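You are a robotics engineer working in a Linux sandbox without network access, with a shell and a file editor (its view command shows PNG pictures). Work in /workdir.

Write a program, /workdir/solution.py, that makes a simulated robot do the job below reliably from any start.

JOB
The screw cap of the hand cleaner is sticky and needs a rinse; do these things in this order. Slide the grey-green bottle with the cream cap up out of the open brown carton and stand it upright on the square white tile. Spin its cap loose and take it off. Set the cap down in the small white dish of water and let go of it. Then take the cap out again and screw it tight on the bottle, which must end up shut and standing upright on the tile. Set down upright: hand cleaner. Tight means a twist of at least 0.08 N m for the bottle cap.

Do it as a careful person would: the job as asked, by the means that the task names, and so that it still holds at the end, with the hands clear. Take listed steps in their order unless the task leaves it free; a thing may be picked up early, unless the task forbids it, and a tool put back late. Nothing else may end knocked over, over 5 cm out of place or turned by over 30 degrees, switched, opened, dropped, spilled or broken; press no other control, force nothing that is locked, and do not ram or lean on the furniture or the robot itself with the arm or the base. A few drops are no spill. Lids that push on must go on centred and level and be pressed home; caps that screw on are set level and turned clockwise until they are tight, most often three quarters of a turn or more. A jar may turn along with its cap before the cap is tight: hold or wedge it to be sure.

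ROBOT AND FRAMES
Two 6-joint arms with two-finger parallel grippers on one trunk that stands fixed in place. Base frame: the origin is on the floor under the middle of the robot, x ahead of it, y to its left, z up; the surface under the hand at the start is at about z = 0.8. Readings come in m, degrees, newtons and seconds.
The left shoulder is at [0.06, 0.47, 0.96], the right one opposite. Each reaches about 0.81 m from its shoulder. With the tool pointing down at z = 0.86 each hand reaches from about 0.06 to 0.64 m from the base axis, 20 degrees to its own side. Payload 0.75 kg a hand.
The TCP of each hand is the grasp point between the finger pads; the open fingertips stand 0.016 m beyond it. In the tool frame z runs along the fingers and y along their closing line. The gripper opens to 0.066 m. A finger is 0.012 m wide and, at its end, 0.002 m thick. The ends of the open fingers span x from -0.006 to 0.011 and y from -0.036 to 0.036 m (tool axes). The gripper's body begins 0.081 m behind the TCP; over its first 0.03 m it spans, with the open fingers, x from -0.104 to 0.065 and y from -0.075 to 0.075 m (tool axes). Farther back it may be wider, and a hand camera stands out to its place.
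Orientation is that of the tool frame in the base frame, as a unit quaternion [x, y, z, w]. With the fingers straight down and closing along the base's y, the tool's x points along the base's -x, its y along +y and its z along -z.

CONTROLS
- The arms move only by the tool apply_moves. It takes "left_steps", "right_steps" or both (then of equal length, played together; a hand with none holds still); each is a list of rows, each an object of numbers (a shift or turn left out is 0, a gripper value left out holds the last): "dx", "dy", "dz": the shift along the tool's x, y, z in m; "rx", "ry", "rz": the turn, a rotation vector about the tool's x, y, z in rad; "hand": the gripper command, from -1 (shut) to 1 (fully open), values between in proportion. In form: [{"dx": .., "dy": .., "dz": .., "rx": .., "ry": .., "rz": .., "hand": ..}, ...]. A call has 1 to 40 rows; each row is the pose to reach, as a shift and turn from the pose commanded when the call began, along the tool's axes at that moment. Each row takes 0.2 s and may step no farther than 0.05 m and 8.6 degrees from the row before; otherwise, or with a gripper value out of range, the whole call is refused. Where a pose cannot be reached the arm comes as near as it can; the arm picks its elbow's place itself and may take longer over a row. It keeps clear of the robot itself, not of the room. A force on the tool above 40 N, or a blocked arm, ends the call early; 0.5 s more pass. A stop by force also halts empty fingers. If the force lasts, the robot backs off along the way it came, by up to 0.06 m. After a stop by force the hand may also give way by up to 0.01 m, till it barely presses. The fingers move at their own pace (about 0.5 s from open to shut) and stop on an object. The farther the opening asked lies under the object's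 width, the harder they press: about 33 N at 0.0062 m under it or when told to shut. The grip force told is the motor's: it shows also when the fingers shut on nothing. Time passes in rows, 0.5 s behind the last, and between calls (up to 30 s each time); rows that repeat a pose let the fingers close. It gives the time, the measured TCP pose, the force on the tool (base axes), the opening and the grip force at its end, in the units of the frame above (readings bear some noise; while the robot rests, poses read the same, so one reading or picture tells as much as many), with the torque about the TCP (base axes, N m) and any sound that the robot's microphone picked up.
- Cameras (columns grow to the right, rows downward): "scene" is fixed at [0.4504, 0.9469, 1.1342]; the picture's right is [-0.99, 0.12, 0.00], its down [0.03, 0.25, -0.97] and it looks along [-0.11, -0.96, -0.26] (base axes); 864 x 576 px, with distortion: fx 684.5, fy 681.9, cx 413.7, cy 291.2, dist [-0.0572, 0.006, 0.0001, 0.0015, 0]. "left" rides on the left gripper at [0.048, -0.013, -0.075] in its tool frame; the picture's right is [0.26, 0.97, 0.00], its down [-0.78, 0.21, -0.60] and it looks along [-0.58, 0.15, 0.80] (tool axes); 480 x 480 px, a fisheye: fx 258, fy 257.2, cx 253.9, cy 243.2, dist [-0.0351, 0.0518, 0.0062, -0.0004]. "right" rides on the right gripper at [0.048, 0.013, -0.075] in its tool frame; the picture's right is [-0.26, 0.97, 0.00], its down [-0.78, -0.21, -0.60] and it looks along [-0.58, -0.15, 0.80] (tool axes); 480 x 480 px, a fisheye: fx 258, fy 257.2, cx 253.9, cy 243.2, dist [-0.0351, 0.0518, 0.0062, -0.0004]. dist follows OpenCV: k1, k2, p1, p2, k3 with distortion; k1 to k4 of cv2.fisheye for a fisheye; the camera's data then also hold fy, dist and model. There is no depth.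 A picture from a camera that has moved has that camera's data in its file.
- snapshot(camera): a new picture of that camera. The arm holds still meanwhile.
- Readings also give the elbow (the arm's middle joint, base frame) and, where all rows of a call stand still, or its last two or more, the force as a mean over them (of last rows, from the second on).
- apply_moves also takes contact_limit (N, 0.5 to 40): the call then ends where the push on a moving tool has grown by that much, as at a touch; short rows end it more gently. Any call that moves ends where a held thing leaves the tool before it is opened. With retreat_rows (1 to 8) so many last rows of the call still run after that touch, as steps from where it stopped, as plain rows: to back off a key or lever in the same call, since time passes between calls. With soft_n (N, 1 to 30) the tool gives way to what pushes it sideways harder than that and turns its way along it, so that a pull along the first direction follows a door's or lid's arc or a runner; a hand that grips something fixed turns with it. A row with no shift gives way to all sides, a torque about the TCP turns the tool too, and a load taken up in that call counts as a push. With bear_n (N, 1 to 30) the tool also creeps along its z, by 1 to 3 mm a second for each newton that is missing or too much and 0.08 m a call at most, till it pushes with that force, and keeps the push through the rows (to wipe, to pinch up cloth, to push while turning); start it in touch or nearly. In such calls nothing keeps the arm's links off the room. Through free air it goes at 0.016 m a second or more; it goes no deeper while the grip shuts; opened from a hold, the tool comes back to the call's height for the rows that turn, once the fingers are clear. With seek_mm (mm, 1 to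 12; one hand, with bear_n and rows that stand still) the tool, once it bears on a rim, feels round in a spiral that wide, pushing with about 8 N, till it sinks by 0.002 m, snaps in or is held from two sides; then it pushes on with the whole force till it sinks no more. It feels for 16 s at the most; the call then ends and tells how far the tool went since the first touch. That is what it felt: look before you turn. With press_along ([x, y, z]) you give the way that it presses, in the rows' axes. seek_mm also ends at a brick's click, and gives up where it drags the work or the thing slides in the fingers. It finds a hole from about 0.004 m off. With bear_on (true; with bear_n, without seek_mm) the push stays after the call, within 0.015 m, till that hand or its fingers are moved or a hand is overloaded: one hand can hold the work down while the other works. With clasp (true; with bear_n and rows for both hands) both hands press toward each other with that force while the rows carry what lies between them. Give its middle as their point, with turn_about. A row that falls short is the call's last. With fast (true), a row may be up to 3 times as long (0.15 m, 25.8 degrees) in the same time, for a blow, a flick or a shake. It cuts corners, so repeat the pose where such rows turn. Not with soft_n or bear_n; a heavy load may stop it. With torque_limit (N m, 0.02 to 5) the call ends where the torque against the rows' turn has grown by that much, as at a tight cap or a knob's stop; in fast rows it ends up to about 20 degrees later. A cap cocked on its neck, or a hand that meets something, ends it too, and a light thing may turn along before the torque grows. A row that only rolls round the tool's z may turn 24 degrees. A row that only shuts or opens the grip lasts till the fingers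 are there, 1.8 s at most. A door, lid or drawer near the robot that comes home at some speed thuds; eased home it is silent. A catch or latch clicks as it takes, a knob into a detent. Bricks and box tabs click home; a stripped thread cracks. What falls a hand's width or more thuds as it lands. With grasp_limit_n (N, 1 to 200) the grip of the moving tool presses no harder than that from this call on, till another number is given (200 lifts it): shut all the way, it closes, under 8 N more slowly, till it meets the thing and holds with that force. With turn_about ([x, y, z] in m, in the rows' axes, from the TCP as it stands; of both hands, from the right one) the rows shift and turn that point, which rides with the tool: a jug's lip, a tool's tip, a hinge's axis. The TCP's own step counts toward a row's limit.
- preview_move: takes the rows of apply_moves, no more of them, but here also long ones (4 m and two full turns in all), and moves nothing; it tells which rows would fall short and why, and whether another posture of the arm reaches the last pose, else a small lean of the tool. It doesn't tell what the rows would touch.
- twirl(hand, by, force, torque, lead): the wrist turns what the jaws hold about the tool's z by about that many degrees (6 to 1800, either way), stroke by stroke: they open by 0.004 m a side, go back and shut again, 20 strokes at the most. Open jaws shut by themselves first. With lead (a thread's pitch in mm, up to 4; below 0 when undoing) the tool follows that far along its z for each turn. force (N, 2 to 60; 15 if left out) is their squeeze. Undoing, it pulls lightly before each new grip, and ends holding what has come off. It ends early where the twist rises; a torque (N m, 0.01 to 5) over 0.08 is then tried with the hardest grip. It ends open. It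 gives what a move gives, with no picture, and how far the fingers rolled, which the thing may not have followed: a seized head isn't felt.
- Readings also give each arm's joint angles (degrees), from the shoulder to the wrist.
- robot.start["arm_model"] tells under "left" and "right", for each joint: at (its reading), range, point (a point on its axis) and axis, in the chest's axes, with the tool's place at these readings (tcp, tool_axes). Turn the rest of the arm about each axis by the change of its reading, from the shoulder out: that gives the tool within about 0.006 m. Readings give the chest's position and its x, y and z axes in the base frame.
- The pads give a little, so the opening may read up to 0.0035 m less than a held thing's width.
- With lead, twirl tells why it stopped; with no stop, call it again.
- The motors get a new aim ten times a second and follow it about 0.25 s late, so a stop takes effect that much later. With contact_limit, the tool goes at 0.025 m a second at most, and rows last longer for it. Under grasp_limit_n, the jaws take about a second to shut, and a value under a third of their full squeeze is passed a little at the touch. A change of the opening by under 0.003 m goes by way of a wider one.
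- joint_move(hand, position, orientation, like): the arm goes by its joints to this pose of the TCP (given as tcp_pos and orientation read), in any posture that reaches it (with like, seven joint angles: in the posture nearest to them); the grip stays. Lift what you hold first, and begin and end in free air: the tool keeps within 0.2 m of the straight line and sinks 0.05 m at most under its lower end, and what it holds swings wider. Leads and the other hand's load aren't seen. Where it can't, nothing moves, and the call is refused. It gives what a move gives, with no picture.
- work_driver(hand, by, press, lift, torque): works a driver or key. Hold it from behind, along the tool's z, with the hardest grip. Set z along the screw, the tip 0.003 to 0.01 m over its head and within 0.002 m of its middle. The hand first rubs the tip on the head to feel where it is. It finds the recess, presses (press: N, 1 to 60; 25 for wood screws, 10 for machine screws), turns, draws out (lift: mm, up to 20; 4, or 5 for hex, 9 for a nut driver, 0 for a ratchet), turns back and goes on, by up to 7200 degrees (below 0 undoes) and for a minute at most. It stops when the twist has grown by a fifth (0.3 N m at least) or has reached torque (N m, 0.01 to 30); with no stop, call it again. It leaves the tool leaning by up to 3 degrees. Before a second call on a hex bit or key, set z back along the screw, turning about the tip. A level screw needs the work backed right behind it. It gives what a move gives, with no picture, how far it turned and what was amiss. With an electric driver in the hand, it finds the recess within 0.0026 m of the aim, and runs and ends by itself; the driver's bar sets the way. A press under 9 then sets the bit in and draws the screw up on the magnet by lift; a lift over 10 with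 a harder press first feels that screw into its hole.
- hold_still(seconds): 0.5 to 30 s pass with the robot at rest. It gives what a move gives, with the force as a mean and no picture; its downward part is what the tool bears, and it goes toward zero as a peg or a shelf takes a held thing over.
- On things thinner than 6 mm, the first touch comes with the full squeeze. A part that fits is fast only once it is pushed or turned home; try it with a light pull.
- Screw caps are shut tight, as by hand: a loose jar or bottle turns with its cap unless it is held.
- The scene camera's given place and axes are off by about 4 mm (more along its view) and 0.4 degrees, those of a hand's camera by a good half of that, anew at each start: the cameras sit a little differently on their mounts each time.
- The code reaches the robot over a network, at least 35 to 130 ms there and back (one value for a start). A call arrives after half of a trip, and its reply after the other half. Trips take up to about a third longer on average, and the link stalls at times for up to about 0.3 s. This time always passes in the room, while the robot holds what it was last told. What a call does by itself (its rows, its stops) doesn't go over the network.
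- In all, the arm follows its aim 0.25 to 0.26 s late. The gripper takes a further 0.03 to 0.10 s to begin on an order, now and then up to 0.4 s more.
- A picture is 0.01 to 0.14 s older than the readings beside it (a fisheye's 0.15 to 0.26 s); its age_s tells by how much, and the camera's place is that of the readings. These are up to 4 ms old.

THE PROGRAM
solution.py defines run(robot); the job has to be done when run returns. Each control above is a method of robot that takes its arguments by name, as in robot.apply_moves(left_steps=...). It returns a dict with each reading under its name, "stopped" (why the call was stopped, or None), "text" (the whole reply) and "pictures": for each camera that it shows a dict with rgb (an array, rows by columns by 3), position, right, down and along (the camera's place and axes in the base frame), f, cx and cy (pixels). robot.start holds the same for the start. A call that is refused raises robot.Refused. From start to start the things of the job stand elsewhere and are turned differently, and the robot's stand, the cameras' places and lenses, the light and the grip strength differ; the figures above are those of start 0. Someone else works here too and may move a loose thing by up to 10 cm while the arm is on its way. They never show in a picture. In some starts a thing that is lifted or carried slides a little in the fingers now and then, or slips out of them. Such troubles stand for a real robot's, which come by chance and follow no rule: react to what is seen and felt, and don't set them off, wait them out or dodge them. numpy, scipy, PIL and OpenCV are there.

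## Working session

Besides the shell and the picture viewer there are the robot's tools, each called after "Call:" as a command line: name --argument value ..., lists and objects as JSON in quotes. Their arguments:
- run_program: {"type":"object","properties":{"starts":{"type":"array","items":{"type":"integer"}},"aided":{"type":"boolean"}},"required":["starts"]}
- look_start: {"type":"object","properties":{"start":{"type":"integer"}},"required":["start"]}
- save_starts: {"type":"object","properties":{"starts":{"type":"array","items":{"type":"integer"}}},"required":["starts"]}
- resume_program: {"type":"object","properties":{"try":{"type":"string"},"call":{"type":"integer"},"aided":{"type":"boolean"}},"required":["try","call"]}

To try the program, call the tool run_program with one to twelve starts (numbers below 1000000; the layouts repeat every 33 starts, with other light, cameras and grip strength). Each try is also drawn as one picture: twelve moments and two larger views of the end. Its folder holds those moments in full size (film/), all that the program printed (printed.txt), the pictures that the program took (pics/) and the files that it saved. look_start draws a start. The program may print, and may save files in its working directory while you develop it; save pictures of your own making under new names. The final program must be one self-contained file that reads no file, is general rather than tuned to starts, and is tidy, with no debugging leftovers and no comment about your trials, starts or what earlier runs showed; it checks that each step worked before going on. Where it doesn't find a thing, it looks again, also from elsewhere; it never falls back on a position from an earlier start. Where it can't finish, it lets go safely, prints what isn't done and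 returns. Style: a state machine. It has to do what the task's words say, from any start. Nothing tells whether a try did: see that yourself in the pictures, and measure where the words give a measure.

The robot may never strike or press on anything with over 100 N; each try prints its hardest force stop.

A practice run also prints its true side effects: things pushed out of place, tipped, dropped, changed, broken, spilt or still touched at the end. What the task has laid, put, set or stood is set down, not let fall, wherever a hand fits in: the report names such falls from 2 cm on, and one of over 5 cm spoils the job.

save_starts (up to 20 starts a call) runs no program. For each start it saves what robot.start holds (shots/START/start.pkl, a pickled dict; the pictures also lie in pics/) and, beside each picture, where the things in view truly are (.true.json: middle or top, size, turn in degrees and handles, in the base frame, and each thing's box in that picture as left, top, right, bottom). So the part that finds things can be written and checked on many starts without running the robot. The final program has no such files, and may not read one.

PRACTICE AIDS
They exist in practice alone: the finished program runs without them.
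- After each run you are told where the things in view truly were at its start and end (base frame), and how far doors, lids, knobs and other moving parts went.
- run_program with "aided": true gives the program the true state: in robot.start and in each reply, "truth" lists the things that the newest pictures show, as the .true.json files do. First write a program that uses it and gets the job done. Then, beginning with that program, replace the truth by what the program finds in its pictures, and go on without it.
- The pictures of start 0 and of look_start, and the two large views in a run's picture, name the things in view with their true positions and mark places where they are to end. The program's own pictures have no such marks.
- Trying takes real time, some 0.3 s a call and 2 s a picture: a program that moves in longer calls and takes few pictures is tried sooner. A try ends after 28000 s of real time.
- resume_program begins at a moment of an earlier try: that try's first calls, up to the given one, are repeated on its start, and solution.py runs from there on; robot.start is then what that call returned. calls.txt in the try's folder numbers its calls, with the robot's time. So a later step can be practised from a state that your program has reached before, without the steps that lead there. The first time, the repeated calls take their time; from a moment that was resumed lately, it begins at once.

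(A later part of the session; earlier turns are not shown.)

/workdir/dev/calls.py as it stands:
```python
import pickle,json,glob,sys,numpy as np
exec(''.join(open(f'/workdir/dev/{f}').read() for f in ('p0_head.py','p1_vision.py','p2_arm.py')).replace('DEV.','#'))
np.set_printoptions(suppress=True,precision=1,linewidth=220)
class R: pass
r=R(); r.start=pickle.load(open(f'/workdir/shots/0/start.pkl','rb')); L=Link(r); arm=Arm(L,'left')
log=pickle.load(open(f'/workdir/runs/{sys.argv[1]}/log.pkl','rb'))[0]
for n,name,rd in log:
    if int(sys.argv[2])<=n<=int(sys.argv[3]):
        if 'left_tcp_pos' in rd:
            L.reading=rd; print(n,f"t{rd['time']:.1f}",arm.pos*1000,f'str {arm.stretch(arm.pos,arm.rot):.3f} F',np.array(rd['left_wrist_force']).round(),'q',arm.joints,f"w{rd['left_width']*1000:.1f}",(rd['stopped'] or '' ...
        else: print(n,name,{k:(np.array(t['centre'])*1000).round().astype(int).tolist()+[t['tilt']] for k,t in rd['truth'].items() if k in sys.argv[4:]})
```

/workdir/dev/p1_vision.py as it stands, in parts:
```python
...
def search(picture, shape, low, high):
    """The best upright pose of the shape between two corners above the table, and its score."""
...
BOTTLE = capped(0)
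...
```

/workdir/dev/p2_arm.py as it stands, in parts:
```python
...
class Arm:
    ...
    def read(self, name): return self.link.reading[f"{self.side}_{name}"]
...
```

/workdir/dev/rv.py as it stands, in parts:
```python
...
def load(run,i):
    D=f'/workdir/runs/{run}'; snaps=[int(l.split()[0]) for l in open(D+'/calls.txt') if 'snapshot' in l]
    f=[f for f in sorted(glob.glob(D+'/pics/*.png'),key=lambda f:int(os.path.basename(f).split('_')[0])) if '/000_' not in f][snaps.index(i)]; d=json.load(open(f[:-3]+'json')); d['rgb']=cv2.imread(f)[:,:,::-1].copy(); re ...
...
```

```bash
cd /workdir/dev; sh(){ awk -F'[][]' -v a=$2 -v b=$3 '$2>=a && $2<=b' ../runs/028_start$1/out.txt | cut -c1-${4:-150}; }; echo 100; sh 100 14 19; sh 100 37 42; sh 100 62 70 | grep -E 'lift|BOTTLE'; echo 20053; sh 20053 10 18 220; echo 330030; sh 330030 10 18 220; echo 5002; sh 5002 190 195 220
```

```text
100
[17]   see BOTTLE 0.75 [ 503 -111  940] tilt [-1.7 -2.2] hand [ 5.9 -1.1  8.7] 
[18] == lift_bottle right 31.1
[19]   lift 0.0 [-2.2  0.  31.6] 403.69
[19] SETBACK the bottle slipped out of the fingers 
[40]   see BOTTLE 0.78 [ 499 -113  940] tilt [-1.8 -2.2] hand [6.4 1.3 9.3] 
[41] == lift_bottle right 65.9
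[42]   lift 0.0 [-3.  -1.2 32.4] 395.42
[42] SETBACK the bottle slipped out of the fingers 
[63]   see BOTTLE 0.76 [ 495 -117  941] tilt [-1.6 -2.3] hand [ 8.2 -1.5  8.3] 
[68]   see BOTTLE 0.75 [ 495 -118  940] tilt [-1.7 -2.3] hand [ 5.3 -0.   9.6] 
[69] == lift_bottle right 107.0
[70]   lift 23.6 [-3.3  1.3 26.7] 394.33
20053
[12]   see BOTTLE 0.83 [ 544 -108  938] tilt [-1.3 -0.5] hand [-2.2  1.5 21.2] 
[15]   see BOTTLE 0.79 [ 545 -109  937] tilt [-1.3 -0.5] hand [ 5.9 -1.   9.3] 
[16] == lift_bottle right 29.6
[17]   lift 23.8 [-1.3  0.5 26.3] 435.23
[18]   !! stopped in row 9 (right hand): the held thing left the tool; the commanded pose is now the measured one
[18] SETBACK the arm was stopped 
330030
[12]   see BOTTLE 0.84 [566 -84 938] tilt [7.3 3.2] hand [ 5.6  1.4 22.6] 
[15]   see BOTTLE 0.81 [565 -84 938] tilt [7.4 3.1] hand [ 5.  -0.4  8.2] 
[16] == lift_bottle right 31.4
[17]   lift 23.9 [ 0.9 -5.  23.7] 456.39
[18]   !! stopped in row 8 (right hand): the held thing left the tool; the commanded pose is now the measured one
[18] SETBACK the arm was stopped 
5002
[190] == spin_down left 313.1
[191]   !! left hand out of reach, approached as far as the arm can: row 7 (row 7: joint 6 at its end (1 is at the shoulder); short by 0.002 m and 11.0 degrees)
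[192]   !! left hand out of reach, approached as far as the arm can: row 3 (row 3: joint 6 at its end (1 is at the shoulder); short by 0.001 m and 7.0 degrees)
[193]   !! left hand out of reach, approached as far as the arm can: row 3 (row 3: joint 6 at its end (1 is at the shoulder); short by 0.002 m and 7.0 degrees)
[194]   see BOTTLE 0.79 [486 134 939] tilt [-1.2  4. ] hand [11.   2.6 -4.9] 
[194]   see CAP 0.79 [486 134 943] tilt [-1.2  3.9] hand [11.2  2.9 -8.3] 
[194]   see BODY 0.78 [486 134 939] tilt [-1.2  4. ] hand [11.   2.6 -5. ] 
[194]   gap [ 0.1 -0.   3.3]
[195]   !! left hand out of reach, approached as far as the arm can: row 3 (row 3: joint 6 at its end (1 is at the shoulder); short by 0.002 m and 7.0 degrees) | stopped in row 4 (left hand): the force on the tool passed
[195] SETBACK the arm was stopped 
```

```bash
cd /workdir/dev; cat > t33.py <<'EOF'
# bottle in hand before and after the lift
import re,glob,sys,pickle,numpy as np
np.set_printoptions(suppress=True,precision=1)
for f in sorted(f for a in sys.argv[1:] for f in glob.glob(f'/workdir/runs/{a}*/out.txt')):
    L=open(f).read().split('\n'); D={e[0]:e[2] for e in pickle.load(open(f[:-7]+'log.pkl','rb'))[0]}; out=''
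    for i,l in enumerate(L):
        m=re.match(r'\[(\d+)\] == lift_bottle (\w+)',l)
        if m:
            h=lambda x:np.array(re.search(r'hand \[(.*?)\]',x)[1].split(),float)
            a=h(L[i-1]); nx=[x for x in L[i+1:i+5] if 'see BOTTLE' in x]; r=D[int(m[1])]
            d=(h(nx[0])-a) if nx else None
            out+=f" {m[2][0]} F{r[m[2]+'_grip_force']:.0f} "+('LOST' if d is None else f"{d[0]:.1f},{d[2]:.1f}")+';'
    print(f.split('/')[3][9:],out,end=' | ')
EOF
python t33.py 025 027 028
```

```text
11  l F33 -0.2,-0.3; | 16  l F31 -1.1,-0.5; | 18  r F29 0.3,0.2; l F29 2.1,-0.3; | 2  r F29 0.8,-0.1; | 3  l F21 -0.2,0.3; | 5  r F33 0.3,0.4; | 6  l F33 0.3,0.0; | 7  l F33 0.4,0.0; | 8  l F31 -0.2,0.3; | 9  l F33 -1.6,0.0; | 12  r F33 -0.8,-0.3; | 15  l F33 0.3,-0.9; | 17  r F34 0.2,0.1; | 20  l F28 -1.6,-0.3; | 23  l F32 -0.3,-0.1; l F33 1.1,-0.1; | 24  l F33 -0.2,-1.1; | 25  l F27 1.0,0.0; | 26  l F27 0.3,-0.4; | 28  l F33 1.6,0.2; | 29  l F22 0.2,-0.7; | 31  l F33 -0.9,-0.2; l F33 1.6,0.2; | 32  l F26 0.5,-0.4; | 100  r F33 LOST; r F33 LOST; r F34 0.6,-0.2; | 1000  l F33 0.0,-0.6; l F33 0.4,0.4; | 20053  r F29 LOST; r F29 -0.5,-0.6; l F29 -0.6,-0.1; | 2026  r F29 1.6,-0.4; l F29 -2.7,0.1; | 33  l F26 0.0,0.4; | 330030  r F27 LOST; r F28 2.7,0.5; l F27 0.7,0.1; | 3314  l F24 -0.8,-0.1; | 334  r F30 -0.5,-0.4; l F30 0.4,-0.2; | 5002  l F33 -0.7,-0.1; | 66027  l F33 -0.4,-0.3; l F33 0.3,-0.4; | 700001  r F33 -0.1,0.4; | 9921  l F33 -0.2,0.0; l F33 -2.3,-1.0; | 
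```

View /workdir/runs/028_start330030/film.png

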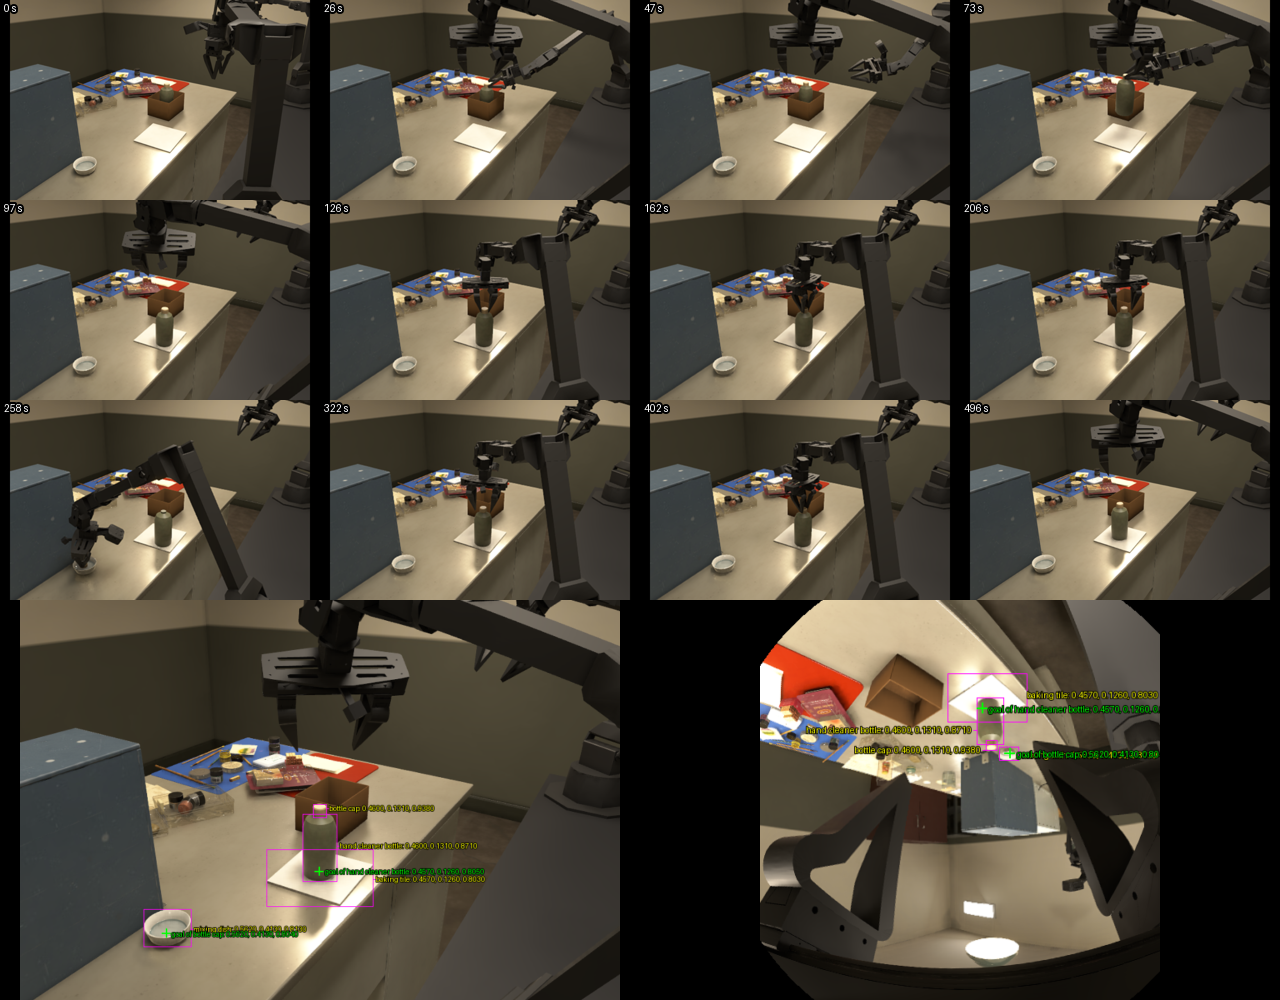

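```bash
cd /workdir/dev; cat > t34.py <<'EOF'
# score margins by state and shape
import re,glob,sys,collections,numpy as np
S=collections.defaultdict(list)
for f in sorted(f for a in sys.argv[1:] for f in glob.glob(f'/workdir/runs/{a}*/out.txt')):
    for l in open(f):
        m=re.match(r'\[(\d+)\] == (\w+)',l)
        if m: st=m[2]
        m=re.match(r'\[(\d+)\]\s+(see|scan) (\w+) ([\d.]+|nothing)',l)
        if m: S[st if st not in('unscrew','spin_down','tighten') else 'strokes',m[2],m[3]].append((0 if m[4]=='nothing' else float(m[4]),f.split('/')[3][9:]+'@'+m[1]))
for k,v in S.items(): v.sort(); print(*k,len(v),'med',v[len(v)//2][0],' '.join(f'{a}:{b}' for a,b in v[:4]))
EOF
python t34.py 025 027 028; for r in 025_start16 025_start2 027_start20 027_start31; do echo -n "$r: "; awk '/== dip_cap/{f=1} /== face_bottle/{if(f)exit} f' ../runs/$r/out.txt | grep -E 'dipped' | cut -c1-80; done
```

```text
survey scan BOTTLE 38 med 0.78 0.7:25@3 0.7:31@3 0.71:33@3 0.73:1000@3
survey scan TILE 117 med 0.85 0.6:20053@246 0.61:2@38 0.62:20053@274 0.62:2026@288
pick_bottle scan BOTTLE 48 med 0.77 0.6:1000@6 0.62:334@6 0.63:2026@6 0.65:23@6
pick_bottle see BOTTLE 154 med 0.75 0.64:11@19 0.65:1000@12 0.65:11@9 0.66:11@12
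lift_bottle see BOTTLE 44 med 0.73 0.59:1000@21 0.63:32@18 0.64:330030@40 0.64:8@21
stand_bottle see WHOLE_BODY 83 med 0.66 0.52:2@28 0.56:20053@41 0.56:7@24 0.57:2@25
stand_bottle scan TILE 82 med 0.82 0.48:2@22 0.56:5002@29 0.57:2@27 0.57:5002@32
survey scan WHOLE_BODY 79 med 0.83 0.71:25@33 0.72:25@227 0.73:3@255 0.75:9@37
face_bottle scan BOTTLE 35 med 0.88 0.78:11@40 0.83:5002@206 0.84:1000@37 0.84:9921@39
face_bottle see BOTTLE 70 med 0.84 0.74:11@46 0.75:9@45 0.76:3314@45 0.77:9921@42
strokes see BOTTLE 935 med 0.79 0.65:11@214 0.65:28@192 0.66:1000@251 0.66:1000@265
strokes see CAP 935 med 0.78 0.62:1000@251 0.62:1000@253 0.62:1000@265 0.63:1000@237
strokes see BODY 935 med 0.8 0.61:29@267 0.64:11@214 0.64:31@197 0.65:11@222
lift_cap see BOTTLE 45 med 0.79 0.69:11@114 0.7:9@95 0.72:11@116 0.72:8@114
lift_cap see CAP 79 med 0.76 0.62:9@98 0.64:28@107 0.66:5002@122 0.67:15@104
lift_cap see BODY 79 med 0.81 0.63:11@114 0.64:11@119 0.67:3314@117 0.69:18@105
find_dish scan DISH 69 med 0.91 0.57:20053@118 0.73:20053@120 0.8:330030@120 0.83:1000@136
dip_cap see DISH 102 med 0.86 0.62:5002@137 0.63:3314@134 0.66:11@135 0.66:330030@136
fetch_cap see CAP_TOP 115 med 0.76 0.5:11@146 0.57:11@143 0.59:1000@157 0.6:1000@160
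face_bottle scan BODY 34 med 0.86 0.78:8@153 0.81:32@132 0.81:9@133 0.82:3@144
face_bottle see BODY 34 med 0.84 0.72:11@155 0.72:8@156 0.74:32@135 0.74:9@136
seat_cap see CAP 193 med 0.72 0.58:32@142 0.58:9@140 0.59:32@146 0.6:32@144
seat_cap see BODY 193 med 0.81 0.63:11@167 0.64:11@163 0.64:11@169 0.67:8@170
025_start16: [122]   dipped [ 1.4 -0.7 10.6] [ 7.1 -1.7 14.1] 23.2
025_start2: [129]   dipped [ 1.5 -0.2 11.3] [ 3.2 -1.1 11. ] 24.0
027_start20: [134]   dipped [-0.9 -0.6 11.6] [ 1.7 -0.5 10.8] 24.0
027_start31: [126]   dipped [ 2.6 -1.1 10.9] [ 2.7 -2.  10.1] 23.1
```

```bash
cd /workdir/dev; python calls.py 025_start2 122 142 dish cap | sed -E 's/ +/ /g; s/ q \[.*\] w/ w/' | cut -c1-120; python rv.py 028_start330030 $(awk '/== dip_cap/{f=1} /== face_bottle/{if(f)exit} f' ../runs/028_start330030/out.txt | grep -E 'see' | sed -E 's/^\[([0-9]+)\].*/\1/' | sed -n '3,6p'); awk '/== dip_cap/{f=1} /== face_bottle/{if(f)exit} f' ../runs/028_start330030/out.txt | cut -c1-110
```

```text
122 t232.5 [460.4 280.9 863.8] str 0.454 F [-10. 3. -1.] w24.0 
123 t233.9 [458.4 282.5 863.3] str 0.454 F [-6. 2. 3.] w24.0 
124 snap left {'cap': [456, 283, 848, 2], 'dish': [458, 288, 813, 0]}
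125 t236.1 [458.4 284.3 835.6] str 0.446 F [ 2. -1. 5.] w24.0 
126 t237.5 [456.9 284.8 837.2] str 0.447 F [-14. 6. 1.] w24.0 
127 t238.9 [456.4 283. 837.4] str 0.447 F [-11. 5. 3.] w24.0 
128 snap left {'cap': [454, 283, 822, 2], 'dish': [458, 288, 813, 0]}
129 t240.9 [459.2 283.9 826.3] str 0.445 F [ 3. -1. 11.] w24.0 
130 t242.3 [459.7 284.5 824.7] str 0.445 F [ 2. -2. 8.] w32.0 
131 t244.8 [460. 290.2 862.4] str 0.451 F [-0. -0. -8.] w32.0 
132 snap left {'cap': [456, 283, 811, 0], 'dish': [457, 286, 813, 0]}
133 t246.8 [460.5 281.6 840.4] str 0.448 F [2. 0. 6.] w32.0 
134 t248.2 [458.8 278.7 839.7] str 0.448 F [-13. 6. 1.] w32.0 
135 t249.6 [457.9 279. 841.6] str 0.450 F [-13. 4. 0.] w32.0 
136 snap left {'cap': [456, 283, 811, 0], 'dish': [457, 286, 813, 0]}
137 t251.2 [459.1 281.2 828.1] str 0.446 F [ 3. -2. 6.] w32.0 
138 t252.6 [458.1 281.6 825.9] str 0.445 F [ 4. -2. 6.] w31.7 
139 snap left {'cap': [455, 282, 812, 1], 'dish': [457, 285, 814, 1]}
140 t254.2 [458.1 281.8 825. ] str 0.444 F [ 9. -3. 9.] w24.0 
141 t257.6 [461.4 291.8 897.7] str 0.461 F [ 1. -2. -9.] w24.0 
142 t261.2 [ 361.4 320.9 1003. ] str 0.410 F [14. -4. 1.] w24.0 
[124] == dip_cap left 230.5
[128]   see DISH 0.85 [556 414 800] tilt [-1.9 -0.1] hand [-11.3 -11.1 100.3] 
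[132]   see DISH 0.74 [556 416 799] tilt [-2.4 -0.1] hand [-5.9 -8.4 57.8] 
[136]   see DISH 0.66 [556 418 799] tilt [-2.  -0.1] hand [-2.6 -4.5 32.8] 
[137]   dipped [ 4.2 -0.1 14.4] [-12.8   0.4   7.2] 23.4
[139] == fetch_cap left 253.6
[140]   see CAP_TOP 0.88 [564 415 811] tilt [-2.2 -0. ] hand [-3.8  1.9 50.8] 
[144]   see CAP_TOP 0.7 [565 416 811] tilt [-2.2 -0. ] hand [ 3.  -1.2 25.6] 
[147]   see CAP_TOP 0.74 [568 415 811] tilt [-2.2 -0. ] hand [ 4.7  1.2 13.7] 
[151]   see CAP_TOP 0.74 [570 414 811] tilt [-2.2 -0. ] hand [ 4.4  1.4 13.8] 
[154]   see CAP_TOP 0.74 [572 415 811] tilt [-2.2 -0. ] hand [ 4.7  1.3 13.5] 
```

View /workdir/v/a.jpg

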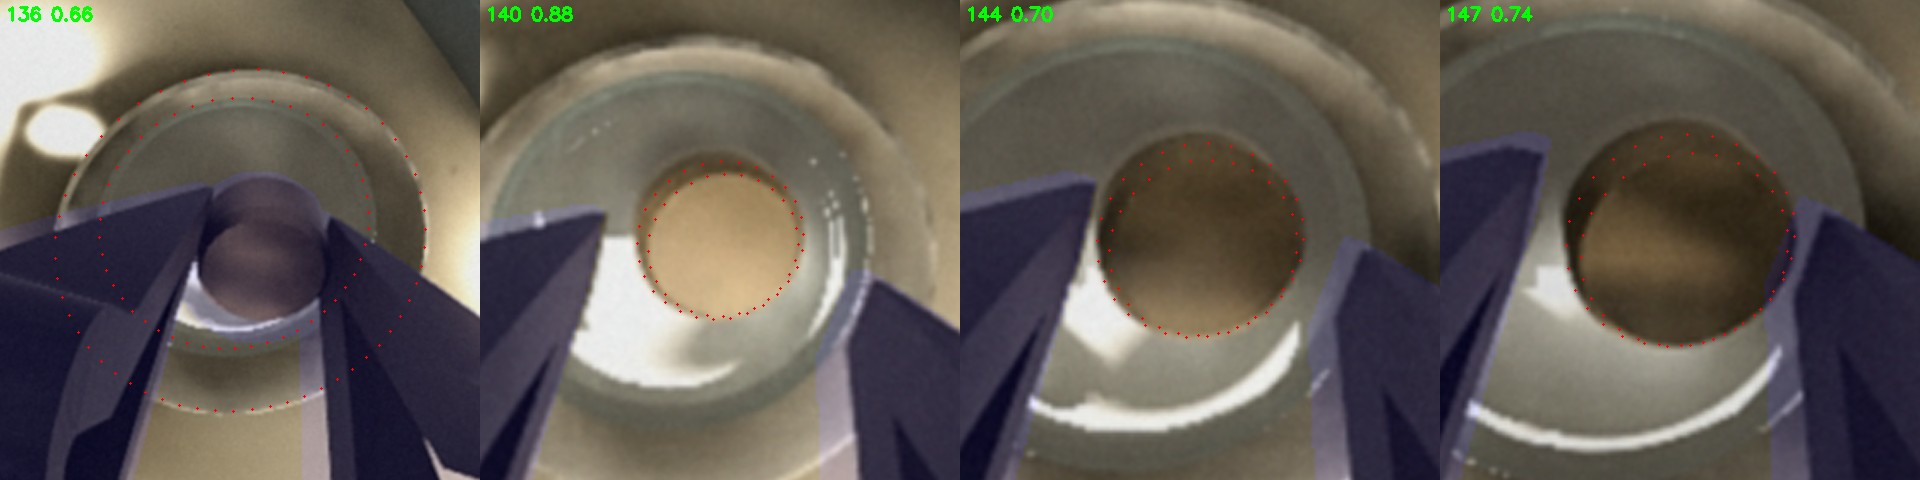

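```bash
cd /workdir/dev; grep -h 'out of reach' ../runs/02[578]*/out.txt | sed -E 's/.*\((row [0-9]+: )?([^;]*);.*/\2/' | sort | uniq -c; grep -c 'out of reach' ../runs/02[578]*/out.txt | grep -v ':0' | tr '\n' ' '; a=""; for r in 025_start11 027_start32; do a="$a $r $(awk '/== face_bottle/{f=1;next} /==/{f=0} f' ../runs/$r/out.txt | grep 'see B' | sed -E 's/^\[([0-9]+)\].*/\1/' | sed -n '1p;3p' | tr '\n' ' ')"; done; echo $a; python rv.py $a
```

```text
      4 1 is at the shoulder)
../runs/028_start5002/out.txt:4 025_start11 43 155 027_start32 38 135
```

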